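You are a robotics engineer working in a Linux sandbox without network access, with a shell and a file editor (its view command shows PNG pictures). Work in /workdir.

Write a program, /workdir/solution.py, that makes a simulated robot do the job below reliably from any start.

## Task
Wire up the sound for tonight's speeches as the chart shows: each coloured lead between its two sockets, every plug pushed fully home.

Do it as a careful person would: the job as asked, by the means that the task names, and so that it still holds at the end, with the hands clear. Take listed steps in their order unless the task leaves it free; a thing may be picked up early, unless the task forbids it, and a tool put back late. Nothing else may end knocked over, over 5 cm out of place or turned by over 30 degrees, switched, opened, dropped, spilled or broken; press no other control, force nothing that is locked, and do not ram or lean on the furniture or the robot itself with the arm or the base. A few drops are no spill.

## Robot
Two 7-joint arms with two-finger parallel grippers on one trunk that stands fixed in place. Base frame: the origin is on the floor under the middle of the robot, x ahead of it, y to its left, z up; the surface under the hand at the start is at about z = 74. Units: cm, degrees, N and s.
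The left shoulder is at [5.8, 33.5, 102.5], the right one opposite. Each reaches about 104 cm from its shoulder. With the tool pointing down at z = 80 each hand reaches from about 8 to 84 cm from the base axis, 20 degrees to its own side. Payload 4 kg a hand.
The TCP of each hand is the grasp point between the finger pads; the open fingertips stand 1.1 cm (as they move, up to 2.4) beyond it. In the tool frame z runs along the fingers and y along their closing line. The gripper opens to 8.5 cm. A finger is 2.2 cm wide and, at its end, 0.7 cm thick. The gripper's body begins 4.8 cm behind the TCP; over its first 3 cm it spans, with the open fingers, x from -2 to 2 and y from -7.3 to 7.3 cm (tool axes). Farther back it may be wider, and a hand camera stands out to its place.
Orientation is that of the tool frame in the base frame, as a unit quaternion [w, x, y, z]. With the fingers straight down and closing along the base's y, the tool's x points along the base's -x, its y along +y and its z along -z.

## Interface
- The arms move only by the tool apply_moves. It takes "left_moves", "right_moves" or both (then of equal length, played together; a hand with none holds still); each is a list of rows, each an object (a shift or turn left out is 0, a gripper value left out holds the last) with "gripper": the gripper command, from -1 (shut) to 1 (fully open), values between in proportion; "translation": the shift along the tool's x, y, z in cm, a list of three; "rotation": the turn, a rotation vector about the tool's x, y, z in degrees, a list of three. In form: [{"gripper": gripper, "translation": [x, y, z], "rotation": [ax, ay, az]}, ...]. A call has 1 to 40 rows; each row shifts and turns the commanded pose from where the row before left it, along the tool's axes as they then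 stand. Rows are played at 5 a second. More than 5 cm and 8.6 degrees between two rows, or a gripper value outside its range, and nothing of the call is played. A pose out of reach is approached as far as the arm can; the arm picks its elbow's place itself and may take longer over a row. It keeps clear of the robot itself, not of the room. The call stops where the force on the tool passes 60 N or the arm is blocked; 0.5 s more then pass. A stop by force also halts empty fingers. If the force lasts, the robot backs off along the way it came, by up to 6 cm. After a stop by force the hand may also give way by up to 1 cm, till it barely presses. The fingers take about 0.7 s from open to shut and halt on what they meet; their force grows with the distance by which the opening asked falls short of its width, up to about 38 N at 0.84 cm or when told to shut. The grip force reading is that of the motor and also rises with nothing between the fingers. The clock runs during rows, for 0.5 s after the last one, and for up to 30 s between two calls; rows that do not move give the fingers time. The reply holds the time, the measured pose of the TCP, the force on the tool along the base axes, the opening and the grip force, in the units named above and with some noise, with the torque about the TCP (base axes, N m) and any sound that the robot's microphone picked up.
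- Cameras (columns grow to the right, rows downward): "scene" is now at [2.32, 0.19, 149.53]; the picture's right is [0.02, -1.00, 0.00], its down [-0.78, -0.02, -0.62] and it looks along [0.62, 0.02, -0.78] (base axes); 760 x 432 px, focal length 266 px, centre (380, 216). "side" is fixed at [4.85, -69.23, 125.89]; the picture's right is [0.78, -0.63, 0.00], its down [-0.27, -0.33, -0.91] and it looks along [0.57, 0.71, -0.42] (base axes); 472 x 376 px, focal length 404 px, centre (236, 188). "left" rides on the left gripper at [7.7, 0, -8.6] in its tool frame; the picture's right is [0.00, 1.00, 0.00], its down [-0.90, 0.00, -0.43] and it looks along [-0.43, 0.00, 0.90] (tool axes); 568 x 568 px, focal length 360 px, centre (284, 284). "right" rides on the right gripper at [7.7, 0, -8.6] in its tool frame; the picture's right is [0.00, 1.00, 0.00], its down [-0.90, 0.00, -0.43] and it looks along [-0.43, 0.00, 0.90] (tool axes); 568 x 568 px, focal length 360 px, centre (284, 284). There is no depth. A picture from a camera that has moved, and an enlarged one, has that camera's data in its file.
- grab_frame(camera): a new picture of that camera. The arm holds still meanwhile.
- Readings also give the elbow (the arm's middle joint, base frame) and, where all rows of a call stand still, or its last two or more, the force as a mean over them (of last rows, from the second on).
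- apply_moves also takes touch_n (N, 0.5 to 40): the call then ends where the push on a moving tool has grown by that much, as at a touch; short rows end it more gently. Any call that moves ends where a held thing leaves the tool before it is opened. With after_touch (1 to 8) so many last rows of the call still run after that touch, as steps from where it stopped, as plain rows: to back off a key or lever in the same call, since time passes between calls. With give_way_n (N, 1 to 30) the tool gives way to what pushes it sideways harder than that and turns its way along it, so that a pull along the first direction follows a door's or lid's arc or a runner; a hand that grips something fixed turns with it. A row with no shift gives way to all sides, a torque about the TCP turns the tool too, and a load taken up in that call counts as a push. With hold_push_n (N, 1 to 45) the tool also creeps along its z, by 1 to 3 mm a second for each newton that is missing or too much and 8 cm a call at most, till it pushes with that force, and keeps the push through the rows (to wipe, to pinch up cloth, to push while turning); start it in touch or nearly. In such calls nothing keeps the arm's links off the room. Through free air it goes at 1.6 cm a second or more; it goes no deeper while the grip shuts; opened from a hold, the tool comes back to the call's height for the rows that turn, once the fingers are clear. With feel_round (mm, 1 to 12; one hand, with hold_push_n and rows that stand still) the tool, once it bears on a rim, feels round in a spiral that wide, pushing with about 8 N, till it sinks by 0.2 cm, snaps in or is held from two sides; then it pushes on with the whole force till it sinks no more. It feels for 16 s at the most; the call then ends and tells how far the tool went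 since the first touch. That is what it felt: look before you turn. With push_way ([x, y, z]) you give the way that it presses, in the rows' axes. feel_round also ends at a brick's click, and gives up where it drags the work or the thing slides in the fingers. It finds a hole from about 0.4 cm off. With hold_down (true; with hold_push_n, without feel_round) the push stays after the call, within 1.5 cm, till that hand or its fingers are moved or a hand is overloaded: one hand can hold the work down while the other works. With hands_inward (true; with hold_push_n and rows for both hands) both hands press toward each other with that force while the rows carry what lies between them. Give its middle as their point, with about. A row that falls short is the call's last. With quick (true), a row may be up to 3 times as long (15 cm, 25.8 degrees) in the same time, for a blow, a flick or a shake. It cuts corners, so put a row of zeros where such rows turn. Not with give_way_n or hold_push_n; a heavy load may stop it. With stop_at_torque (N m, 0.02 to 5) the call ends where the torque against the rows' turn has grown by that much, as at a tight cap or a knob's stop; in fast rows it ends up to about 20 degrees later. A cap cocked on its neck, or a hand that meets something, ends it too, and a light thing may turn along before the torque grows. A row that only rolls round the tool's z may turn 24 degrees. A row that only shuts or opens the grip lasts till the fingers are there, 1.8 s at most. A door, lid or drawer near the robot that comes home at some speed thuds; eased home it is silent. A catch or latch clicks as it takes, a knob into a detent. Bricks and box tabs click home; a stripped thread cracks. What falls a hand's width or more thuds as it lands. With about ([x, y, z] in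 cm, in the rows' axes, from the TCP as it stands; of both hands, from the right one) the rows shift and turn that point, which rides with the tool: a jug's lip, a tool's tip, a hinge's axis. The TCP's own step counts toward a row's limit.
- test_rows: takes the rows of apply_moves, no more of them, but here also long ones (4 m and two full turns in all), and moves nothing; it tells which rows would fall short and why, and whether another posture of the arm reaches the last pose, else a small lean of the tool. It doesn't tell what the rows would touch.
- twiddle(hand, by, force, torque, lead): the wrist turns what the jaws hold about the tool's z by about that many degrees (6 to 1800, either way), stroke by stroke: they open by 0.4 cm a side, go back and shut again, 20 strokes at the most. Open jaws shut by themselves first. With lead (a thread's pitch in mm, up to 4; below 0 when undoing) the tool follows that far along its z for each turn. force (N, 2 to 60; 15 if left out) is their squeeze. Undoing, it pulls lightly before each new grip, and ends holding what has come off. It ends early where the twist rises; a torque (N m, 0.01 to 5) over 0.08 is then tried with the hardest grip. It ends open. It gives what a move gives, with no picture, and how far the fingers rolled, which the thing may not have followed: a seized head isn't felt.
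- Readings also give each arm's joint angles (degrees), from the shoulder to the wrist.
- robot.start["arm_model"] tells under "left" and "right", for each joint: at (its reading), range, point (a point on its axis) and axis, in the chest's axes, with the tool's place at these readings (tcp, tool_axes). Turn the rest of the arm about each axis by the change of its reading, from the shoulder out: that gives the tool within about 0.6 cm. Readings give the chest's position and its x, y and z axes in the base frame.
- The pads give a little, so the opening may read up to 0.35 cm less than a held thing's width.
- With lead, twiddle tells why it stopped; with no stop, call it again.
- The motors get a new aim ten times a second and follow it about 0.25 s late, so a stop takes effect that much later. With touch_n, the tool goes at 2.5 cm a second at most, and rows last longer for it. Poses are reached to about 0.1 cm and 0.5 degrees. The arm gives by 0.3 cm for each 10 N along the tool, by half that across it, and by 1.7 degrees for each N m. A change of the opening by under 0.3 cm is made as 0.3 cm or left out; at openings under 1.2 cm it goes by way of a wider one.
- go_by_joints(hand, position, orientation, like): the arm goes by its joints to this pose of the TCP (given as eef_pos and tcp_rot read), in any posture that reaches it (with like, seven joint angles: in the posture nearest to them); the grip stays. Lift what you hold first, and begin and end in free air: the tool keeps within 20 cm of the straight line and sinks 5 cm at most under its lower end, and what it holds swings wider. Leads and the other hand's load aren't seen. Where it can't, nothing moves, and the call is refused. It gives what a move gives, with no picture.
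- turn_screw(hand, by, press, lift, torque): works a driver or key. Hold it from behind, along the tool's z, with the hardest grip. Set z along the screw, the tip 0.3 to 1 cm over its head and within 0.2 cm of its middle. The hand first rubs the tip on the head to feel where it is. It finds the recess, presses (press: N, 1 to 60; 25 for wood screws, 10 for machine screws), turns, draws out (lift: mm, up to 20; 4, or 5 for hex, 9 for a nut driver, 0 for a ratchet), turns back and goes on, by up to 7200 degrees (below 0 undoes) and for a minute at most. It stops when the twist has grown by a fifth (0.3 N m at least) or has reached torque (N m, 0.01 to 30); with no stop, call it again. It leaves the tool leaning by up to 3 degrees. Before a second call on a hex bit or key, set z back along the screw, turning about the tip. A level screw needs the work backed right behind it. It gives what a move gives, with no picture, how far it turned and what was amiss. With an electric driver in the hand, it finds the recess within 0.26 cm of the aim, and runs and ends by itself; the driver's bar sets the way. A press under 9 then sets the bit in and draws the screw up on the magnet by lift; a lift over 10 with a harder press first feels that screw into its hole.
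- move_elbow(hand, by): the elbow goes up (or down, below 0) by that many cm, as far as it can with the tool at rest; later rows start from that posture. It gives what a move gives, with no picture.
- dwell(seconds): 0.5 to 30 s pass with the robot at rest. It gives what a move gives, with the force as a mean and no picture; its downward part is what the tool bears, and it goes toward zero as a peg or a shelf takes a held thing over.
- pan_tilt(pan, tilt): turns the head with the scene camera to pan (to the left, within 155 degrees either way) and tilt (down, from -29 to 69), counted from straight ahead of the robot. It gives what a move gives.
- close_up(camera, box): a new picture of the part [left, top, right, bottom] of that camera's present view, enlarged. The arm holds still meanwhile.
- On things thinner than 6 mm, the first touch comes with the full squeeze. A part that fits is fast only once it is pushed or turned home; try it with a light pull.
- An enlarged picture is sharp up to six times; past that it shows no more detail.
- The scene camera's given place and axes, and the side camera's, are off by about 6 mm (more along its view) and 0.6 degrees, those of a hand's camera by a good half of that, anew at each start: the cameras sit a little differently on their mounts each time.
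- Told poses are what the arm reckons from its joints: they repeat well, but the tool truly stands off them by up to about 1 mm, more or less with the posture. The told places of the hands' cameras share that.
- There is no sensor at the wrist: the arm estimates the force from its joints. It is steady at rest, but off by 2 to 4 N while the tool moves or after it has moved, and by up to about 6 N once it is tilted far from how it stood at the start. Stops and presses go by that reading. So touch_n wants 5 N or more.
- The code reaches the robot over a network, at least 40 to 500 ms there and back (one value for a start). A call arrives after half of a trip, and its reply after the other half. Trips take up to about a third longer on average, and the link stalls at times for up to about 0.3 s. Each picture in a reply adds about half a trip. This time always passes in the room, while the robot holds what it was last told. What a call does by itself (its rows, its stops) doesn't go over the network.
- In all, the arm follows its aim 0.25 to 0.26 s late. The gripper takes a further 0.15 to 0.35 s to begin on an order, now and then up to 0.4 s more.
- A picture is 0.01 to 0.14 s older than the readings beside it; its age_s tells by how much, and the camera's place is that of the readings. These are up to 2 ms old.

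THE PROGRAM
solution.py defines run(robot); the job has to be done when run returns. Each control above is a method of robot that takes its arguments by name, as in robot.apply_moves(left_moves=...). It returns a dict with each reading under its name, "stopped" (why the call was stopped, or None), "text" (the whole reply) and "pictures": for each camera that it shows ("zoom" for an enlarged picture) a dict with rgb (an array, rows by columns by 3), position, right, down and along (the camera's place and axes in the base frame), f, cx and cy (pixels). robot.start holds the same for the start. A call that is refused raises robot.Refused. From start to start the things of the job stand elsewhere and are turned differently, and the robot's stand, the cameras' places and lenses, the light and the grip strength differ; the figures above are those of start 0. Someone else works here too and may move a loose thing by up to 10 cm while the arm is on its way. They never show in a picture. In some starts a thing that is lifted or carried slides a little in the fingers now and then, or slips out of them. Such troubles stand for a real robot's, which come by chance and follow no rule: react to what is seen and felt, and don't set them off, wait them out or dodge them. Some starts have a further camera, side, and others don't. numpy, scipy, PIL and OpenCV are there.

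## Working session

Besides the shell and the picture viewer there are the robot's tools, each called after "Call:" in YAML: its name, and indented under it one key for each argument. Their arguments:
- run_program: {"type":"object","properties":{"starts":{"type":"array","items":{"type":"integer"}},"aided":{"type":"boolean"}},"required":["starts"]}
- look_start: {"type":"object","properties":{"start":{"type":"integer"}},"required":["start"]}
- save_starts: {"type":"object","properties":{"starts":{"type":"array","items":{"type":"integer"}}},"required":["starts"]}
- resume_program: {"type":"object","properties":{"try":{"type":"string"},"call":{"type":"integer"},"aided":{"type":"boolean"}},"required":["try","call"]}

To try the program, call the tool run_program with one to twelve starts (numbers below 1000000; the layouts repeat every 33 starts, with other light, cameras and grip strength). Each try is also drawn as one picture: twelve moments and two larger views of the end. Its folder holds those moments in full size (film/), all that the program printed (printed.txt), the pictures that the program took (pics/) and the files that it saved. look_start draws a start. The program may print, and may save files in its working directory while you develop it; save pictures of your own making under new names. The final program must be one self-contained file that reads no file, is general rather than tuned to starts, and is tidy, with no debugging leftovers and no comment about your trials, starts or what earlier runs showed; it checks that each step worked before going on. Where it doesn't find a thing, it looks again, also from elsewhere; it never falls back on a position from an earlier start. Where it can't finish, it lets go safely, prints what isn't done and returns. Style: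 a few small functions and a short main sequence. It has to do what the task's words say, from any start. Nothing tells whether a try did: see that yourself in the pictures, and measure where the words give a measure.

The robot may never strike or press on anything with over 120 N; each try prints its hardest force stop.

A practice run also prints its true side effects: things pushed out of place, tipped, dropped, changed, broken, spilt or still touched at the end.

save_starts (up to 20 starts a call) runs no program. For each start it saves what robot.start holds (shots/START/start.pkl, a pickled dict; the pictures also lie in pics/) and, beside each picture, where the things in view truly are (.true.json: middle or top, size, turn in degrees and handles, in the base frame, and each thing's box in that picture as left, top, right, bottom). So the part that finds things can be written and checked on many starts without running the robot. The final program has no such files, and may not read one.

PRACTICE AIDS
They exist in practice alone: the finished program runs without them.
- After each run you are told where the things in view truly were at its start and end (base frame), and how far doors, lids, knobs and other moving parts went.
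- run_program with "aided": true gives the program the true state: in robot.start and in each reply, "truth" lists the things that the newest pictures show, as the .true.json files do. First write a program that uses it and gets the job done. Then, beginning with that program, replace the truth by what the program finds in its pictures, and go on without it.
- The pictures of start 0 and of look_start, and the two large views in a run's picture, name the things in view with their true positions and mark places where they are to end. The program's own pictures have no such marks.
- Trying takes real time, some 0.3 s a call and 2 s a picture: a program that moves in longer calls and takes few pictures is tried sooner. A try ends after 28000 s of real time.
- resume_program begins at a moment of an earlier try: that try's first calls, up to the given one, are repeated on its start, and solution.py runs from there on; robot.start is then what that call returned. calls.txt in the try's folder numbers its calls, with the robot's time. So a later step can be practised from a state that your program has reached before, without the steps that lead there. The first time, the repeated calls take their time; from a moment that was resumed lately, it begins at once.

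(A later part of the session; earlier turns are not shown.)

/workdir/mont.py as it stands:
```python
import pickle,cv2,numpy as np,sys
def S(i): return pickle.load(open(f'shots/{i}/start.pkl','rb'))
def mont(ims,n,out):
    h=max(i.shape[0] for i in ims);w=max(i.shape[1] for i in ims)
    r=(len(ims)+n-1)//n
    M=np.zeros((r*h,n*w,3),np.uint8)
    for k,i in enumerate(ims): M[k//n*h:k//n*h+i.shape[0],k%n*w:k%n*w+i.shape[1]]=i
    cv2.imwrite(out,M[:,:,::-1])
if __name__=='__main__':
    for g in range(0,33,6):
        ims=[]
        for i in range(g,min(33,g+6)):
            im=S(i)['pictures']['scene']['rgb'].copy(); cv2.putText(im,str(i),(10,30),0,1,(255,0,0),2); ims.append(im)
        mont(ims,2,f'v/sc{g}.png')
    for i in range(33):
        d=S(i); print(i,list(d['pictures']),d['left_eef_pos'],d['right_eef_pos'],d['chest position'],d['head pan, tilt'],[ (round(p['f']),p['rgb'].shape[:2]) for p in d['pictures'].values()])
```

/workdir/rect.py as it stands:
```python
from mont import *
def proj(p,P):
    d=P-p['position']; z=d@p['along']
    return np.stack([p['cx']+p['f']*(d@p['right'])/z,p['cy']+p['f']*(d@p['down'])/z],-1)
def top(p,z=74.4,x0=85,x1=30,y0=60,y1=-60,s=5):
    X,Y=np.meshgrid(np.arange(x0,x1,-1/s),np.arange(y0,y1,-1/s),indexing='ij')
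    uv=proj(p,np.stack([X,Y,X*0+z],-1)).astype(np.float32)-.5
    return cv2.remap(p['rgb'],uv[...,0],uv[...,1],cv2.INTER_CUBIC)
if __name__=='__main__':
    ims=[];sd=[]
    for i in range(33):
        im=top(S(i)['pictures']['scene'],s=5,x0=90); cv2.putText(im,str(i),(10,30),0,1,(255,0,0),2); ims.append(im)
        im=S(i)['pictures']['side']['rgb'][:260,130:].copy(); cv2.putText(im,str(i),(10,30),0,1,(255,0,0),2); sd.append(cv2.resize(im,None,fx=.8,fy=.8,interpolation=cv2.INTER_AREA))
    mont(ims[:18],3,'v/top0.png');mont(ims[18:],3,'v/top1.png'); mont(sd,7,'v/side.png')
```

View /workdir/v/a.png

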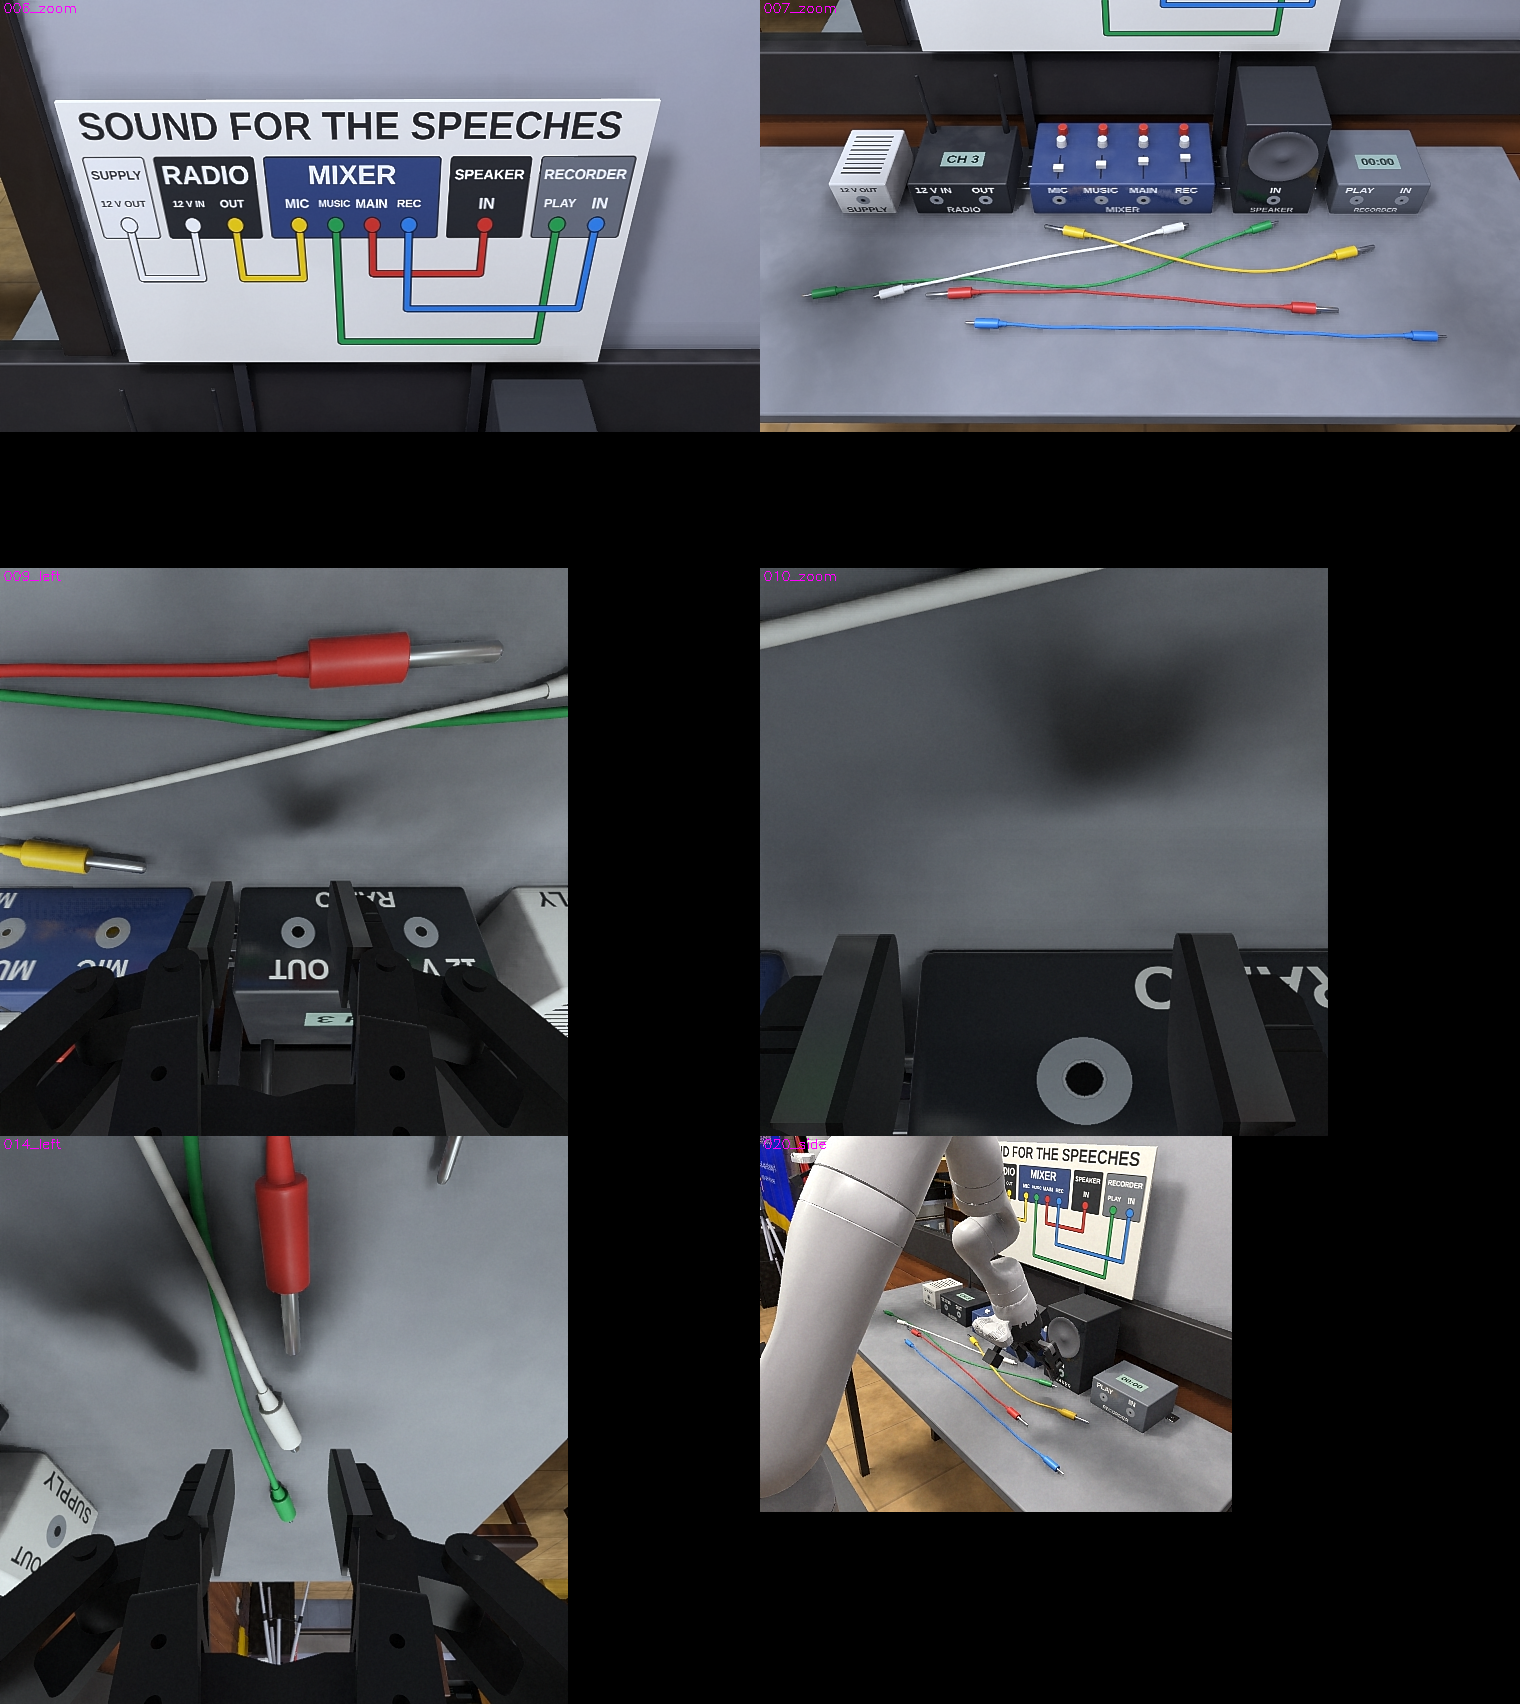

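```bash
cd /workdir; cat > st.py <<'E'
import json,numpy as np
for i in range(33):
    T={}
    for c in ['scene','left','right','side']:
        for t in json.load(open(f'shots/{i}/pics/000_{c}.true.json'))['things']:
            T[(t['name'],tuple(t['centre']))]=t
    P=[t for t in T.values() if 'plug' in t['name']]
    print(i,len(P),set(t['name'] for t in T.values() if 'plug' not in t['name'] and 'lead' not in t['name']),' '.join(f"{t['name'][0]}{t['centre'][2]}/{t.get('tilt')}" for t in P), sorted(set((t['name'][0],)+tuple(t['size'][1:]) for t in P))==[('b',1.2,5.4),('g',1.2,5.4),('r',1.4,7.),('w',1.2,5.),('y',1.4,7.)])
E
python3 st.py
cat > kin.py <<'E'
import numpy as np
from scipy.spatial.transform import Rotation as Rot
from scipy.optimize import least_squares
def fk(m,q):
    R=np.eye(3);t=np.zeros(3);pts=[]
    for a,p,d in zip(m['axis'],m['point'],np.radians(np.subtract(q,m['at']))):
        a=np.array(a);p=np.array(p)
        pts.append(R@p+t)
        Ri=Rot.from_rotvec(a/np.linalg.norm(a)*d).as_matrix()
        t=t+R@(p-Ri@p);R=R@Ri
    c=np.array([0,0,102.49])
    return R@m['tcp']+t+c,R@np.array(m['tool_axes']).T,np.array(pts)+c
E
python3 -c "
from kin import *;from mont import S
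np.set_printoptions(precision=2,suppress=True)
m=S(0)['arm_model']
print(fk(m['left'],[8.0, 43.8, -18.1, 99.1, 43.2, 57.7, 37.8])[:2])
for h in m:
  q=np.array(m[h]['at']); q2=q+[0,0,0,0,-180,0,-180]; q2[5]*=-1
  print(fk(m[h],q)[:2],fk(m[h],q2)[:2])
  for s in np.linspace(0,1,7): print(fk(m[h],q+(q2-q)*s)[0])
for i in range(33): print(S(i)['left_joint angles'][4:],S(i)['right_joint angles'][4:],end=' | ')
"
```

```text
0 10 set() w74.6/90 w74.6/90 y74.7/90 y74.7/90 r74.7/90 r74.7/90 g74.6/90 g74.6/90 b74.6/90 b74.6/90 True
1 10 set() w74.6/90 w74.6/90 y74.7/90 y74.7/90 r74.7/90 r74.7/90 g74.6/90 g74.6/90 b74.6/90 b74.6/90 True
2 10 set() w74.6/90 w74.6/90 y74.7/90 y74.7/90 r74.7/90 r74.7/90 g74.6/90 g74.6/90 b74.6/90 b74.6/90 True
3 10 set() w74.6/90 w74.6/90 y74.7/90 y74.7/90 r74.7/90 r74.7/90 g74.6/90 g74.6/90 b74.6/90 b74.6/90 True
4 10 set() w74.6/90 w74.6/90 y74.7/90 y74.7/90 r74.7/90 r74.7/90 g74.6/90 g74.6/90 b74.6/90 b74.6/90 True
5 10 set() w74.6/90 w74.6/90 y74.7/90 y74.7/90 r74.7/90 r74.7/90 g74.6/90 g74.6/90 b74.6/90 b74.6/90 True
6 10 set() w74.6/90 w74.6/90 y74.7/90 y74.7/90 r74.7/90 r74.7/90 g74.6/90 g74.6/90 b74.6/90 b74.6/90 True
7 10 set() w74.6/90 w74.6/90 y74.7/90 y74.7/90 r74.7/90 r74.7/90 g74.6/90 g74.6/90 b74.6/90 b74.6/90 True
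8 10 set() w74.6/90 w74.6/90 y74.7/90 y74.7/90 r74.7/90 r74.7/90 g74.6/90 g74.6/90 b74.6/90 b74.6/90 True
9 10 set() w74.6/90 w74.6/90 y74.7/90 y74.7/90 r74.7/90 r74.7/90 g74.6/90 g74.6/90 b74.6/90 b74.6/90 True
10 10 set() w74.6/90 w74.6/90 y74.7/90 y74.7/90 r74.7/90 r74.7/90 g74.6/90 g74.6/90 b74.6/90 b74.6/90 True
11 10 set() w74.6/90 w74.6/90 y74.7/90 y74.7/90 r74.7/90 r74.7/90 g74.6/90 g74.6/90 b74.6/90 b74.6/90 True
12 10 set() w74.6/90 w74.6/90 y74.7/90 y74.7/90 r74.7/90 r74.7/90 g74.6/90 g74.6/90 b74.6/90 b74.6/90 True
13 10 set() w74.6/90 w74.6/90 y74.7/90 y74.7/90 r74.7/90 r74.7/90 g74.6/90 g74.6/90 b74.6/90 b74.6/90 True
14 10 set() w74.6/90 w74.6/90 y74.7/90 y74.7/90 r74.7/90 r74.7/90 g74.6/90 g74.6/90 b74.6/90 b74.6/90 True
15 10 set() w74.6/90 w74.6/90 y74.7/90 y74.7/90 r74.7/90 r74.7/90 g74.6/90 g74.6/90 b74.6/90 b74.6/90 True
16 10 set() w74.6/90 w74.6/90 y74.7/90 y74.7/90 r74.7/90 r74.7/90 g74.6/90 g74.6/90 b74.6/90 b74.6/90 True
17 10 set() w74.6/90 w74.6/90 y74.7/90 y74.7/90 r74.7/90 r74.7/90 g74.6/90 g74.6/90 b74.6/90 b74.6/90 True
18 10 set() w74.6/90 w74.6/90 y74.7/90 y74.7/90 r74.7/90 r74.7/90 g74.6/90 g74.6/90 b74.6/90 b74.6/90 True
19 10 set() w74.6/90 w74.6/90 y74.7/90 y74.7/90 r74.7/90 r74.8/82 g74.6/90 g74.6/90 b74.6/90 b74.6/90 True
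20 10 set() w74.6/90 w74.6/90 y74.7/90 y74.7/90 r74.7/90 r74.7/90 g74.8/82 g74.6/90 b74.6/90 b74.6/90 True
21 10 set() w74.6/90 w73.1/66 y75.3/86 y75.1/95 r74.7/90 r74.7/90 g74.6/90 g74.6/90 b74.6/90 b74.6/90 True
22 10 set() w74.6/90 w74.6/90 y74.7/90 y74.7/90 r74.7/90 r74.7/90 g74.6/90 g74.6/90 b74.6/90 b74.6/90 True
23 10 set() w74.6/90 w74.6/90 y74.7/90 y74.7/90 r74.7/90 r74.7/90 g74.6/90 g74.6/90 b74.6/90 b74.6/90 True
24 10 set() w74.6/90 w74.6/90 y74.7/90 y74.7/90 r74.7/90 r74.7/90 g74.6/90 g74.6/90 b74.6/90 b74.6/90 True
25 10 set() w74.6/90 w74.6/90 y74.7/90 y74.7/90 r74.7/90 r74.7/90 g74.6/90 g74.6/90 b74.6/90 b74.6/90 True
26 10 set() w74.6/90 w74.6/89 y74.7/90 y74.7/90 r74.7/90 r74.7/90 g74.6/90 g74.6/90 b74.6/90 b74.6/90 True
27 10 set() w74.6/90 w74.6/90 y74.7/90 y74.7/90 r74.7/90 r74.7/90 g74.6/90 g74.6/90 b74.6/90 b74.6/90 True
28 10 set() w74.6/90 w74.6/90 y74.7/90 y74.7/90 r74.7/90 r74.7/90 g74.6/90 g74.6/90 b74.6/90 b74.6/90 True
29 10 set() w74.6/90 w74.6/90 y74.7/90 y74.7/90 r74.7/90 r74.7/90 g74.6/90 g74.6/90 b74.6/90 b74.6/90 True
30 10 set() w74.6/89 w74.6/90 y74.7/90 y74.7/90 r74.7/90 r74.7/90 g74.6/90 g74.6/90 b74.6/90 b74.6/90 True
31 10 set() w74.6/90 w74.6/90 y74.7/90 y74.7/90 r74.7/90 r74.7/90 g74.6/90 g74.6/90 b74.6/90 b74.6/90 True
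32 10 set() w74.6/90 w74.6/90 y74.7/90 y74.7/90 r74.7/90 r74.7/90 g74.6/90 g74.6/90 b74.6/90 b74.6/90 True
(array([50.97, 29.89, 81.02]), array([[-0.  , -1.  ,  0.  ],
       [-0.91,  0.  ,  0.42],
       [-0.42, -0.  , -0.91]]))
(array([ 46.45,  28.2 , 101.37]), array([[-1.,  0.,  0.],
       [ 0.,  1., -0.],
       [-0., -0., -1.]])) (array([ 46.46,  28.27, 101.37]), array([[-1.,  0.,  0.],
       [ 0.,  1., -0.],
       [-0., -0., -1.]]))
[ 46.45  28.2  101.37]
[ 54.53  12.37 107.  ]
[ 65.3    8.54 117.65]
[ 73.65  16.9  122.82]
[ 73.7   28.72 117.65]
[ 63.4   33.67 107.  ]
[ 46.46  28.27 101.37]
(array([ 44.7 , -11.04, 107.12]), array([[-1., -0.,  0.],
       [-0.,  1.,  0.],
       [-0.,  0., -1.]])) (array([ 44.76, -11.1 , 107.12]), array([[-1., -0.,  0.],
       [-0.,  1.,  0.],
       [-0.,  0., -1.]]))
[ 44.7  -11.04 107.12]
[ 48.36   8.05 114.06]
[ 57.58  14.96 127.56]
[ 68.73   7.95 134.22]
[ 73.01  -4.49 127.56]
[ 64.18 -11.89 114.06]
[ 44.76 -11.1  107.12]
[16.1, 72.1, 157.4] [9.9, 82.6, 141.6] | [15.5, 80.7, 137.2] [-20.7, 78.7, -154.2] | [16.4, 81.5, 148.5] [26.6, 86.3, 144.6] | [5.1, 76.2, 169.3] [10.0, 83.9, 142.7] | [5.9, 78.3, 151.8] [12.5, 83.8, 142.2] | [13.7, 74.1, 159.9] [13.0, 86.6, 142.7] | [14.8, 79.7, 154.8] [13.1, 80.5, 142.6] | [9.0, 83.2, 148.8] [10.0, 86.8, 143.4] | [15.2, 74.6, 154.4] [19.8, 81.1, 143.7] | [7.0, 81.5, 153.3] [8.0, 89.3, 143.0] | [18.0, 79.2, 142.3] [34.6, 95.9, 142.1] | [10.3, 83.1, 151.5] [2.8, 78.8, 135.5] | [29.9, 86.7, 137.7] [23.9, 82.6, 148.7] | [8.8, 82.1, 149.5] [20.5, 77.3, 145.4] | [32.1, 80.8, 142.9] [8.7, 79.8, 141.5] | [9.2, 82.6, 142.2] [33.7, 91.4, 140.1] | [16.6, 77.3, 149.5] [31.9, 85.6, 140.9] | [25.2, 90.3, 147.3] [19.9, 81.7, 143.1] | [24.4, 87.4, 148.4] [10.2, 86.3, 142.4] | [6.1, 84.0, 152.0] [20.5, 84.7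, 138.5] | [7.0, 92.6, 141.5] [36.9, 89.0, 138.8] | [34.8, 98.6, 141.4] [7.1, 87.1, 141.5] | [7.0, 82.1, 153.1] [11.7, 84.2, 144.5] | [29.9, 89.9, 145.5] [8.1, 88.4, 141.9] | [17.9, 90.2, 140.0] [21.8, 82.4, 144.9] | [4.5, 85.8, 157.4] [12.1, 78.5, 142.2] | [11.2, 76.6, 157.7] [20.7, 85.8, 137.8] | [7.8, 84.9, 146.0] [32.7, 84.9, 141.0] | [9.2, 80.8, 149.0] [13.0, 83.5, 142.5] | [33.4, 84.5, 137.3] [12.6, 83.3, 141.4] | [21.8, 76.7, 146.9] [12.9, 79.2, 143.6] | [6.4, 83.3, 169.9] [21.2, 79.6, 140.2] | [15.2, 77.2, 152.6] [20.3, 82.4, 141.8] | 
```

```bash
cd /workdir; cat > lib0.py <<'E'
import numpy as np, time, pickle
from scipy.spatial.transform import Rotation as Rot
np.set_printoptions(precision=2,suppress=True,linewidth=200)
def pose(r,h):
    q=r[h+'_tcp_rot']; return np.array(r[h+'_eef_pos'],float), Rot.from_quat([q[1],q[2],q[3],q[0]]).as_matrix()
def rows(p,R,p1,R1,g=None,step=4.5,ang=8):
    rv=Rot.from_matrix(R.T@R1).as_rotvec()
    n=max(1,int(np.ceil(max(np.linalg.norm(p1-p)/step,np.degrees(np.linalg.norm(rv))/ang))))
    out=[]
    for i in range(n):
        Ri=R@Rot.from_rotvec(rv*i/n).as_matrix()
        row=dict(translation=(Ri.T@(p1-p)/n).tolist(),rotation=np.degrees(rv/n).tolist())
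        if g is not None: row['gripper']=g
        out.append(row)
    return out
DOWN=np.diag([-1.,1,-1])
def ori(yaw,tilt): return Rot.from_euler('yz',[-tilt,yaw],degrees=True).as_matrix()@DOWN
class B:
    def __init__(s,robot): s.robot=robot; s.r=robot.start; s.log=[]
    def show(s,h,tag=''):
        r=s.r; print(tag,h,r['clock'],r[h+'_eef_pos'],r[h+'_tcp_rot'],'F',r[h+'_wrist_force'],'gap',r[h+'_finger_gap'],r[h+'_finger_force'],'q',r[h+'_joint angles'],r['stopped'],[l for l in r['text'].split('\n') if not l.startswith(('left','right','chest','head','clock'))])
    def go(s,h,p,R,g=None,step=4.5,ang=8,**kw):
        s.r=s.robot.apply_moves(**{h+'_moves':rows(*pose(s.r,h),np.array(p,float),R,g,step,ang)},**kw)
        s.show(h,f'go {np.array(p,float)} err {np.degrees(Rot.from_matrix(R.T@pose(s.r,h)[1]).as_rotvec())}')
    def raw(s,h,rw,**kw):
        s.r=s.robot.apply_moves(**{h+'_moves':rw},**kw); s.show(h,f'raw {rw[0]} {kw}')
    def pic(s,c,tag='',box=None):
        x=s.robot.close_up(camera=c,box=box) if box else s.robot.grab_frame(camera=c)
        p=x['pictures']['zoom' if box else c]
        s.log.append(dict(tag=tag,cam=c,pic=p,r={k:v for k,v in s.r.items() if k!='pictures'},truth=x.get('truth')))
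        return p
    def flip(s,h):
        q=np.array(s.r[h+'_joint angles']); q[4]=(q[4]+360)%360-180; q[6]=(q[6]+360)%360-180; q[5]*=-1
        try:
            s.r=s.robot.go_by_joints(hand=h,position=s.r[h+'_eef_pos'],orientation=s.r[h+'_tcp_rot'],like=np.clip(q,-174,174).tolist()); s.show(h,'flip')
        except s.robot.Refused as e: print('refused',e)
    def save(s): pickle.dump(s.log,open('log.pkl','wb'))
E
cat lib0.py - > solution.py <<'E'
def run(robot):
    b=B(robot)
    for h,sg in (('left',1),('right',-1)):
        b.go(h,[38,sg*36,105],ori(0,0))
        b.flip(h)
        if b.r[h+'_joint angles'][5]>0:
            b.go(h,[55,sg*40,100],ori(0,45))
            b.flip(h)
    for h,sg in (('left',1),('right',-1)):
        for p,y in [((55,0,85),0),((55,-10,85),-90),((55,30,85),0),((55,48,85),0),((45,45,85),90),((45,45,85),0),((45,40,85),-100),((40,20,85),-100),((60,10,85),0),((35,45,100),0)]:
            b.go(h,[p[0],sg*p[1],p[2]],ori(sg*y,10))
        b.raw(h,[{}]);b.raw(h,[{}]);b.raw(h,[{}])
        for g in (-.5,-.55,-.6,-.7,-1,-.5): b.raw(h,[dict(gripper=g)])
    b.pic('scene');b.save()
E
```

```text
(no output)
```

Call:
run_program:
  starts: [0]
  aided: true

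```text
start 0: the program ran to its end; ended at 121 s after 43 calls; force stops 0; side effects: none; picture: runs/004_start0/film.png
truly, at the start (base frame, cm): white lead middle [56.3, 14.9, 74.4]; white plug middle [51.0, 33.5, 74.6], turned -161.0 degrees; white plug middle [61.4, -3.6, 74.6], turned 16.0 degrees; yellow lead middle [56.3, -8.4, 74.5]; yellow plug middle [60.9, 11.2, 74.7], turned 166.0 degrees; yellow plug middle [57.4, -28.1, 74.7], turned 15.0 degrees; red lead middle [50.5, 2.2, 74.3]; red plug middle [50.7, 25.5, 74.7], turned 5.0 degrees; red plug middle [48.6, -21.0, 74.7], turned 176.0 degrees; green lead middle [54.2, 12.5, 74.2]; green plug middle [50.9, 42.5, 74.6], turned 12.0 degrees; green plug middle [61.8, -16.4, 74.6], turned -160.0 degrees; blue lead middle [45.7, -7.1, 74.3]; blue plug middle [46.4, 20.4, 74.6], turned 178.0 degrees; blue plug middle [44.8, -34.5, 74.6], turned -1.0 degrees
truly, at the end (base frame, cm): white lead middle [56.3, 14.9, 74.4]; white plug middle [51.0, 33.5, 74.6], turned -161.0 degrees; white plug middle [61.4, -3.6, 74.6], turned 16.0 degrees; yellow lead middle [56.3, -8.4, 74.5]; yellow plug middle [60.9, 11.2, 74.7], turned 166.0 degrees; yellow plug middle [57.4, -28.1, 74.7], turned 15.0 degrees; red lead middle [50.5, 2.2, 74.3]; red plug middle [50.7, 25.5, 74.7], turned 5.0 degrees; red plug middle [48.6, -21.0, 74.7], turned 176.0 degrees; green lead middle [54.2, 12.5, 74.2]; green plug middle [50.9, 42.5, 74.6], turned 12.0 degrees; green plug middle [61.8, -16.4, 74.6], turned -160.0 degrees; blue lead middle [45.7, -7.1, 74.3]; blue plug middle [46.4, 20.4, 74.6], turned 178.0 degrees; blue plug middle [44.8, -34.5, 74.6], turned -1.0 degrees
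 0.996, 0.0] F [-0.7, 1.7, -0.3] gap 8.51 0.1 q [-55.5, 34.1, -50.3, 118.6, -136.8, -35.3, -22.2] None []
go [ 45. -40.  85.] err [ 0.08 -0.1   0.13] right 100.6 [44.99, -40.01, 84.93] [-0.057, 0.762, -0.641, -0.067] F [-0.3, -1.1, 1.5] gap 8.51 0.1 q [-60.2, 58.2, -77.8, 107.3, -128.1, -66.2, 64.8] None []
go [ 40. -20.  85.] err [ 0.01  0.39 -0.18] right 102.3 [39.93, -19.99, 85.0] [-0.054, 0.764, -0.639, -0.064] F [1.3, -0.5, 0.7] gap 8.51 0.1 q [-33.6, 49.5, -74.7, 118.4, -128.9, -52.7, 33.0] None []
go [ 60. -10.  85.] err [-0.22  0.24  0.13] right 105.8 [60.04, -10.07, 84.94] [0.085, 0.001, 0.996, 0.002] F [-0.5, 1.7, 0.1] gap 8.51 0.1 q [4.6, 48.3, -37.7, 82.3, -139.4, -53.9, -53.8] None []
go [ 35. -45. 100.] err [-0.33 -0.1   0.14] right 109.4 [35.1, -44.99, 100.09] [0.088, 0.001, 0.996, 0.003] F [-1.7, 0.2, -1.5] gap 8.51 0.2 q [-114.5, 10.9, -95.8, 117.0, -171.2, -54.8, 14.9] None []
raw {} {} right 110.4 [35.1, -44.97, 100.06] [0.087, 0.001, 0.996, 0.002] F [-1.5, 0.5, -1.4] gap 8.51 0.1 q [-114.2, 10.7, -95.6, 117.0, -171.2, -54.9, 14.8] None []
raw {} {} right 111.3 [35.1, -44.97, 100.06] [0.087, 0.001, 0.996, 0.002] F [-1.5, 0.5, -1.4] gap 8.51 0.1 q [-114.2, 10.7, -95.6, 117.0, -171.2, -54.9, 14.8] None []
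raw {} {} right 112.2 [35.1, -44.97, 100.06] [0.087, 0.001, 0.996, 0.002] F [-1.5, 0.4, -1.2] gap 8.51 0.0 q [-114.2, 10.7, -95.6, 117.0, -171.2, -54.9, 14.8] None []
raw {'gripper': -0.5} {} right 114.2 [35.1, -44.97, 100.06] [0.087, 0.001, 0.996, 0.002] F [-1.6, 0.4, -1.3] gap 2.16 0.0 q [-114.2, 10.7, -95.6, 117.0, -171.2, -54.9, 14.8] None []
raw {'gripper': -0.55} {} right 115.7 [35.1, -44.97, 100.06] [0.087, 0.001, 0.996, 0.002] F [-1.5, 0.3, -1.4] gap 1.85 0.1 q [-114.2, 10.7, -95.6, 117.0, -171.2, -54.9, 14.8] None []
raw {'gripper': -0.6} {} right 116.7 [35.1, -44.97, 100.06] [0.087, 0.001, 0.996, 0.002] F [-1.7, 0.4, -1.2] gap 1.85 0.1 q [-114.2, 10.7, -95.6, 117.0, -171.2, -54.9, 14.8] None []
raw {'gripper': -0.7} {} right 118.0 [35.1, -44.97, 100.06] [0.087, 0.001, 0.996, 0.002] F [-1.5, 0.4, -1.2] gap 1.23 0.0 q [-114.2, 10.7, -95.6, 117.0, -171.2, -54.9, 14.8] None []
raw {'gripper': -1} {} right 119.3 [35.1, -44.97, 100.06] [0.087, 0.001, 0.996, 0.002] F [-1.4, 0.6, -1.3] gap 0.0 29.3 q [-114.2, 10.7, -95.6, 117.0, -171.2, -54.9, 14.8] None []
raw {'gripper': -0.5} {} right 120.7 [35.1, -44.97, 100.06] [0.087, 0.001, 0.996, 0.002] F [-1.5, 0.4, -1.2] gap 2.09 0.0 q [-114.2, 10.7, -95.6, 117.0, -171.2, -54.9, 14.8] None []
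```

```bash
cd /workdir; d=$(ls -d runs/* | tail -1); ls $d .; cat $d/printed.txt | cut -c1-330
```

```text
.:
kin.py
lib0.py
m.py
mont.py
pics
rect.py
runs
shots
solution.py
st.py
start0
v

runs/004_start0:
calls.txt
film
film.png
log.pkl
pics
printed.txt
solution.py
go [ 38.  36. 105.] err [ 0.   -0.11  0.  ] left 1.6 [37.93, 35.95, 104.97] [0.001, 0.0, 1.0, 0.0] F [1.1, -0.1, -0.6] gap 8.51 0.1 q [-65.7, 9.3, -68.2, 102.0, 9.0, 74.6, 175.4] None []
flip left 12.8 [37.95, 35.97, 105.01] [0.0, 0.0, 1.0, -0.002] F [0.8, -1.5, -2.2] gap 8.51 0.0 q [-64.8, 9.0, -66.9, 101.9, -171.6, -74.7, -4.0] None []
go [ 38. -36. 105.] err [-0.23 -0.23  0.  ] right 15.9 [37.95, -35.98, 105.02] [0.002, 0.0, 1.0, 0.002] F [-0.9, 0.7, 0.1] gap 8.51 0.1 q [-66.2, 9.2, -68.4, 101.9, 8.8, 74.6, 175.7] None []
flip right 34.0 [37.93, -36.02, 105.06] [0.003, -0.002, 1.0, 0.001] F [-0.1, 0.3, 0.0] gap 8.51 0.1 q [-65.3, 8.4, -66.7, 102.0, -172.1, -74.4, -3.1] None []
go [55.  0. 85.] err [ 0.01 -0.21  0.11] left 37.5 [55.15, 0.22, 85.01] [0.089, 0.001, 0.996, 0.0] F [-1.2, -1.4, 0.6] gap 8.51 0.0 q [15.8, 49.7, -39.7, 80.6, -135.8, -57.2, -66.8] None []
go [ 55. -10.  85.] err [-0.02 -0.06 -0.24] left 41.3 [55.01, -10.11, 84.94] [0.062, 0.703, 0.706, -0.062] F [0.3, -0.9, -1.8] gap 8.51 0.1 q [15.0, 66.0, -62.8, 60.9, -128.6, -71.3, 23.8] None []
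go [55. 30. 85.] err [ 0.23  0.13 -0.02] left 45.2 [54.98, 29.89, 85.0] [0.086, 0.0, 0.996, -0.002] F [-0.1, -1.7, 0.0] gap 8.51 0.0 q [-25.1, 40.3, -44.9, 103.7, -136.0, -43.5, -41.9] None []
go [55. 48. 85.] err [ 0.23  0.13 -0.02] left 46.9 [54.89, 48.06, 85.06] [0.086, 0.0, 0.996, -0.002] F [-0.3, -2.5, -1.0] gap 8.51 0.0 q [-49.0, 44.2, -48.6, 98.8, -137.5, -46.0, -16.9] None []
go [45. 45. 85.] err [ 0.16 -0.39 -0.01] left 50.8 [45.02, 45.07, 84.94] [0.065, -0.704, 0.704, 0.063] F [1.4, -1.8, -1.0] gap 8.51 0.1 q [-23.8, 29.5, -19.7, 112.5, -149.6, -42.3, -106.7] None []
go [45. 45. 85.] err [-0.13  0.02 -0.22] left 53.9 [45.07, 44.98, 85.08] [0.087, -0.002, 0.996, 0.001] F [-0.6, -0.5, -1.7] gap 8.51 0.1 q [-55.2, 34.1, -50.2, 118.5, -136.6, -35.5, -23.0] None []
go [45. 40. 85.] err [-0.04  0.07  0.19] left 57.3 [44.97, 39.86, 84.98] [0.056, 0.764, 0.639, -0.066] F [1.2, 1.0, -1.4] gap 8.51 0.1 q [-60.0, 58.3, -78.1, 107.4, -127.8, -66.4, 64.4] None []
go [40. 20. 85.] err [-0.12  0.16  0.1 ] left 59.2 [40.02, 20.09, 85.08] [0.056, 0.764, 0.64, -0.065] F [1.1, -0.6, -0.7] gap 8.51 0.0 q [-34.1, 49.8, -75.2, 118.3, -128.8, -53.0, 33.1] None []
go [60. 10. 85.] err [ 0.21  0.36 -0.25] left 62.5 [60.06, 10.12, 84.99] [0.084, -0.002, 0.996, -0.002] F [0.1, -0.7, -0.3] gap 8.51 0.0 q [4.8, 48.1, -37.1, 82.1, -140.1, -54.0, -53.3] None []
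go [ 35.  45. 100.] err [ 0.23 -0.33 -0.02] left 66.2 [34.96, 45.03, 99.95] [0.09, 0.0, 0.996, -0.002] F [1.7, -0.9, -0.7] gap 8.51 0.0 q [-115.0, 11.7, -96.8, 117.5, -170.1, -54.5, 13.8] None []
raw {} {} left 67.2 [34.96, 44.99, 99.93] [0.089, 0.0, 0.996, -0.002] F [1.8, -0.8, -0.5] gap 8.51 0.0 q [-114.7, 11.5, -96.6, 117.5, -170.2, -54.5, 13.8] None []
raw {} {} left 68.1 [34.96, 44.99, 99.93] [0.089, 0.0, 0.996, -0.002] F [1.7, -0.9, -0.5] gap 8.51 0.2 q [-114.7, 11.5, -96.6, 117.5, -170.2, -54.5, 13.8] None []
raw {} {} left 69.2 [34.96, 44.99, 99.93] [0.089, 0.0, 0.996, -0.002] F [1.8, -0.9, -0.5] gap 8.51 0.0 q [-114.7, 11.5, -96.6, 117.5, -170.2, -54.5, 13.8] None []
raw {'gripper': -0.5} {} left 70.9 [34.96, 44.99, 99.93] [0.089, 0.0, 0.996, -0.002] F [1.8, -0.9, -0.6] gap 2.09 0.2 q [-114.7, 11.5, -96.6, 117.5, -170.2, -54.6, 13.8] None []
raw {'gripper': -0.55} {} left 72.4 [34.96, 44.99, 99.93] [0.089, 0.0, 0.996, -0.002] F [1.7, -1.0, -0.5] gap 1.8 0.1 q [-114.7, 11.5, -96.6, 117.5, -170.2, -54.6, 13.8] None []
raw {'gripper': -0.6} {} left 73.3 [34.96, 44.99, 99.93] [0.089, 0.0, 0.996, -0.002] F [1.8, -1.0, -0.6] gap 1.8 0.1 q [-114.7, 11.5, -96.6, 117.5, -170.2, -54.5, 13.8] None []
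raw {'gripper': -0.7} {} left 74.8 [34.96, 44.99, 99.93] [0.089, 0.0, 0.996, -0.002] F [1.7, -0.9, -0.4] gap 1.28 0.0 q [-114.7, 11.5, -96.6, 117.5, -170.2, -54.6, 13.8] None []
raw {'gripper': -1} {} left 76.2 [34.96, 44.99, 99.93] [0.089, 0.0, 0.996, -0.002] F [1.7, -0.9, -0.5] gap 0.0 30.0 q [-114.7, 11.5, -96.6, 117.5, -170.2, -54.5, 13.8] None []
raw {'gripper': -0.5} {} left 77.7 [34.96, 44.99, 99.93] [0.089, 0.0, 0.996, -0.002] F [1.8, -0.9, -0.5] gap 2.09 0.2 q [-114.7, 11.5, -96.6, 117.5, -170.2, -54.5, 13.8] None []
go [55.  0. 85.] err [0.14 0.02 0.33] right 81.2 [55.09, -0.17, 85.1] [0.087, 0.003, 0.996, -0.001] F [-0.6, 1.8, -0.6] gap 8.51 0.1 q [16.1, 49.7, -39.5, 80.1, -136.3, -57.8, -66.8] None []
go [55. 10. 85.] err [-0.07 -0.14  0.09] right 84.4 [55.09, 10.07, 85.05] [0.062, -0.704, 0.705, 0.063] F [0.1, 0.2, 0.8] gap 8.51 0.2 q [14.8, 66.0, -63.0, 60.7, -128.8, -71.4, 24.3] None []
go [ 55. -30.  85.] err [-0.26 -0.33 -0.32] right 88.4 [55.07, -29.9, 84.84] [0.09, -0.003, 0.996, 0.002] F [-1.2, 1.7, 1.4] gap 8.51 0.1 q [-25.1, 40.3, -44.7, 104.1, -135.4, -42.7, -42.1] None []
go [ 55. -48.  85.] err [-0.34  0.24  0.03] right 90.2 [54.89, -47.98, 84.98] [0.085, 0.0, 0.996, 0.003] F [-0.4, 1.2, 0.3] gap 8.51 0.1 q [-48.9, 44.2, -48.5, 98.9, -137.4, -45.9, -17.2] None []
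go [ 45. -45.  85.] err [-0.05 -0.46  0.41] right 94.0 [45.06, -44.97, 85.01] [0.065, 0.707, 0.702, -0.064] F [-1.1, 1.2, -0.6] gap 8.51 0.1 q [-22.4, 29.2, -18.0, 112.4, -150.8, -42.1, -106.0] None []
go [ 45. -45.  85.] err [-0.02  0.02 -0.23] right 97.2 [45.0, -45.05, 85.04] [0.087, -0.002, 0.996, 0.0] F [-0.7, 1.7, -0.3] gap 8.51 0.1 q [-55.5, 34.1, -50.3, 118.6, -136.8, -35.3, -22.2] None []
go [ 45. -40.  85.] err [ 0.08 -0.1   0.13] right 100.6 [44.99, -40.01, 84.93] [-0.057, 0.762, -0.641, -0.067] F [-0.3, -1.1, 1.5] gap 8.51 0.1 q [-60.2, 58.2, -77.8, 107.3, -128.1, -66.2, 64.8] None []
go [ 40. -20.  85.] err [ 0.01  0.39 -0.18] right 102.3 [39.93, -19.99, 85.0] [-0.054, 0.764, -0.639, -0.064] F [1.3, -0.5, 0.7] gap 8.51 0.1 q [-33.6, 49.5, -74.7, 118.4, -128.9, -52.7, 33.0] None []
go [ 60. -10.  85.] err [-0.22  0.24  0.13] right 105.8 [60.04, -10.07, 84.94] [0.085, 0.001, 0.996, 0.002] F [-0.5, 1.7, 0.1] gap 8.51 0.1 q [4.6, 48.3, -37.7, 82.3, -139.4, -53.9, -53.8] None []
go [ 35. -45. 100.] err [-0.33 -0.1   0.14] right 109.4 [35.1, -44.99, 100.09] [0.088, 0.001, 0.996, 0.003] F [-1.7, 0.2, -1.5] gap 8.51 0.2 q [-114.5, 10.9, -95.8, 117.0, -171.2, -54.8, 14.9] None []
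raw {} {} right 110.4 [35.1, -44.97, 100.06] [0.087, 0.001, 0.996, 0.002] F [-1.5, 0.5, -1.4] gap 8.51 0.1 q [-114.2, 10.7, -95.6, 117.0, -171.2, -54.9, 14.8] None []
raw {} {} right 111.3 [35.1, -44.97, 100.06] [0.087, 0.001, 0.996, 0.002] F [-1.5, 0.5, -1.4] gap 8.51 0.1 q [-114.2, 10.7, -95.6, 117.0, -171.2, -54.9, 14.8] None []
raw {} {} right 112.2 [35.1, -44.97, 100.06] [0.087, 0.001, 0.996, 0.002] F [-1.5, 0.4, -1.2] gap 8.51 0.0 q [-114.2, 10.7, -95.6, 117.0, -171.2, -54.9, 14.8] None []
raw {'gripper': -0.5} {} right 114.2 [35.1, -44.97, 100.06] [0.087, 0.001, 0.996, 0.002] F [-1.6, 0.4, -1.3] gap 2.16 0.0 q [-114.2, 10.7, -95.6, 117.0, -171.2, -54.9, 14.8] None []
raw {'gripper': -0.55} {} right 115.7 [35.1, -44.97, 100.06] [0.087, 0.001, 0.996, 0.002] F [-1.5, 0.3, -1.4] gap 1.85 0.1 q [-114.2, 10.7, -95.6, 117.0, -171.2, -54.9, 14.8] None []
raw {'gripper': -0.6} {} right 116.7 [35.1, -44.97, 100.06] [0.087, 0.001, 0.996, 0.002] F [-1.7, 0.4, -1.2] gap 1.85 0.1 q [-114.2, 10.7, -95.6, 117.0, -171.2, -54.9, 14.8] None []
raw {'gripper': -0.7} {} right 118.0 [35.1, -44.97, 100.06] [0.087, 0.001, 0.996, 0.002] F [-1.5, 0.4, -1.2] gap 1.23 0.0 q [-114.2, 10.7, -95.6, 117.0, -171.2, -54.9, 14.8] None []
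raw {'gripper': -1} {} right 119.3 [35.1, -44.97, 100.06] [0.087, 0.001, 0.996, 0.002] F [-1.4, 0.6, -1.3] gap 0.0 29.3 q [-114.2, 10.7, -95.6, 117.0, -171.2, -54.9, 14.8] None []
raw {'gripper': -0.5} {} right 120.7 [35.1, -44.97, 100.06] [0.087, 0.001, 0.996, 0.002] F [-1.5, 0.4, -1.2] gap 2.09 0.0 q [-114.2, 10.7, -95.6, 117.0, -171.2, -54.9, 14.8] None []
```

```bash
cd /workdir; cat > g.py <<'E'
import json,numpy as np,cv2
from rect import proj
np.set_printoptions(precision=2,suppress=True)
def L(f):
    p={k:np.array(v) for k,v in json.load(open(f+'.json')).items()}; p['rgb']=cv2.imread(f+'.png')[:,:,::-1]; return p
def ray(p,u,v): return p['along']+p['right']*(u-p['cx'])/p['f']+p['down']*(v-p['cy'])/p['f']
def hit(p,u,v,ax,val):
    d=ray(p,u,v); return p['position']+d*(val-p['position'][ax])/d[ax]
if __name__=='__main__':
  p=L('runs/003_start0/pics/009_left')
  b=hit(p,298,319,2,74);print(b)
  for u in (8,113,298,421): print(hit(p,u,364,0,b[0]))
  t=hit(p,298,423,0,b[0]);print(t, hit(p,298,476,2,t[2]))
  p=L('runs/003_start0/pics/007_zoom')
  b=hit(p,380,213,2,74);print(b)
  for u in (863,936,985,1059,1101,1143,1185,1273,1357,1402): print(hit(p,u-760,200,0,b[0]))
  for u,v in ((828,184),(892,184),(908,184),(1012,184),(1031,181),(1214,181),(1241,124),(1330,124),(1331,184),(1430,184)): print(hit(p,u-760,v,0,b[0]))
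  print(hit(p,1237-760,67,2,90),hit(p,1037-760,123,2,81),hit(p,380,415,2,74),hit(p,700,147,2,74))
E
python3 g.py
```

```text
[64.01 23.03 74.  ]
[64.01  6.74 77.02]
[64.01 12.6  77.02]
[64.01 22.95 77.02]
[64.01 29.86 77.02]
[64.01 22.87 80.27] [76.11 23.28 80.27]
[64.92  0.11 74.  ]
[64.92 39.58 76.85]
[64.92 29.17 76.87]
[64.92 22.18 76.88]
[64.92 11.64 76.9 ]
[64.92  5.66 76.91]
[64.92 -0.32 76.92]
[64.92 -6.3  76.94]
[ 64.92 -18.82  76.96]
[ 64.92 -30.76  76.98]
[ 64.92 -37.15  76.99]
[64.92 43.44 80.28]
[64.92 34.54 80.29]
[64.92 32.32 80.3 ]
[64.92 17.87 80.32]
[64.92 15.16 80.95]
[ 64.92 -10.11  81.  ]
[ 64.92 -12.69  91.83]
[ 64.92 -23.95  91.85]
[ 64.92 -26.37  80.4 ]
[ 64.92 -40.09  80.43]
[ 78.72 -13.75  90.  ] [76.54 15.6  81.  ] [35.35  0.06 74.  ] [ 78.49 -50.94  74.  ]
```

```bash
cd /workdir; cat >> lib0.py <<'E'
import builtins
_f=open('out.txt','w')
def print(*a): builtins.print(*a,file=_f,flush=True)
DIM=dict(white=(1.2,1.0),yellow=(1.4,3.0),red=(1.4,3.0),green=(1.2,1.4),blue=(1.2,1.4))
def plugs(truth,col):
    lead=[t for t in truth if t['name']==col+' lead'][0]; out=[]
    for t in truth:
        if t['name']==col+' plug':
            c=np.array(t['centre']); e=min(np.array(lead['corners']),key=lambda e:np.linalg.norm(e-c))
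            a=np.radians(t['yaw']+90); d=np.array([np.cos(a),np.sin(a),0])
            if d@(c-e)<0: d=-d
            out.append((c+d*(t['size'][2]/2-DIM[col][1]),d))
    return out
def G(gap): return gap/4.25-1
E
cat lib0.py - > solution.py <<'E'
def run(robot):
    b=B(robot)
    for h,sg in (('left',1),('right',-1)):
        b.go(h,[38,sg*36,105],ori(0,0))
        b.flip(h)
    h='left'
    for p,y,t in [((50,22,90),0,25),((55,35,84),-35,25),((55,12,84),35,25),((58,22,82),0,10),((58,22,90),60,0),((58,22,90),-60,0)]:
        b.go(h,p,ori(y,t)); b.pic(h,'cal')
    for k in range(4):
        b.raw(h,[dict(translation=[0,.5,0])]); b.raw(h,[dict(translation=[0,-.5,0])])
    for k in range(6): b.raw(h,[dict(translation=[0,0,.05])])
    T=b.log[-1]['truth']; b.pic('scene'); T=b.log[-1]['truth']
    f,d=plugs(T,'white')[0]
    R=ori(np.degrees(np.arctan2(d[1],d[0])),10)
    g=f-d*1.5; g[2]=74.6
    tcp=g-R[:,2]*2.05
    b.go(h,tcp+[0,0,8],R,G(2.4)); b.pic(h,'pre')
    b.go(h,tcp+[0,0,3],R); b.pic(h,'pre')
    b.go(h,tcp+[0,0,-1],R,step=.15,touch_n=6); b.raw(h,[{}]*3)
    b.go(h,tcp,R); b.pic(h,'at')
    b.raw(h,[dict(gripper=-1)]); b.pic(h,'shut')
    b.go(h,tcp+[0,0,4],R); b.pic(h,'lift',[184,260,384,460])
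    b.go(h,[58,40.2,79.02],ori(0,10),step=2); b.pic(h,'front'); b.pic(h,'front',[184,260,384,460])
    b.pic('scene','',[200,150,560,320])
    b.go('right',[57,24,82],ori(90,45),1)
    b.pic('right','side');b.pic('right','side',[184,220,384,420])
    b.save()
E
```

```text
(no output)
```

Call:
run_program:
  starts: [0]
  aided: true

```text
start 0: the program ran to its end; ended at 94 s after 50 calls; force stops 0; side effects: sd white a is still touched; picture: runs/005_start0/film.png
truly, at the start (base frame, cm): white lead middle [56.3, 14.9, 74.4]; white plug middle [51.0, 33.5, 74.6], turned -161.0 degrees; white plug middle [61.4, -3.6, 74.6], turned 16.0 degrees; yellow lead middle [56.3, -8.4, 74.5]; yellow plug middle [60.9, 11.2, 74.7], turned 166.0 degrees; yellow plug middle [57.4, -28.1, 74.7], turned 15.0 degrees; red lead middle [50.5, 2.2, 74.3]; red plug middle [50.7, 25.5, 74.7], turned 5.0 degrees; red plug middle [48.6, -21.0, 74.7], turned 176.0 degrees; green lead middle [54.2, 12.5, 74.2]; green plug middle [50.9, 42.5, 74.6], turned 12.0 degrees; green plug middle [61.8, -16.4, 74.6], turned -160.0 degrees; blue lead middle [45.7, -7.1, 74.3]; blue plug middle [46.4, 20.4, 74.6], turned 178.0 degrees; blue plug middle [44.8, -34.5, 74.6], turned -1.0 degrees
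truly, at the end (base frame, cm): white lead middle [53.5, 26.1, 75.0]; white plug middle [58.4, 40.2, 76.8], turned 91.0 degrees; white plug middle [57.6, 7.6, 74.6], turned 17.0 degrees; yellow lead middle [55.5, -6.4, 74.7]; yellow plug middle [57.8, 13.7, 74.8], turned -16.0 degrees; yellow plug middle [55.1, -26.7, 74.7], turned -178.0 degrees; red lead middle [50.5, 2.2, 74.3]; red plug middle [50.7, 25.5, 74.7], turned 5.0 degrees; red plug middle [48.6, -21.0, 74.7], turned 176.0 degrees; green lead middle [53.9, 12.4, 74.3]; green plug middle [50.9, 42.4, 74.6], turned 9.0 degrees; green plug middle [61.8, -16.5, 74.6], turned -159.0 degrees; blue lead middle [45.7, -7.1, 74.3]; blue plug middle [46.4, 20.4, 74.6], turned 178.0 degrees; blue plug middle [44.8, -34.5, 74.6], turned -1.0 degrees
```

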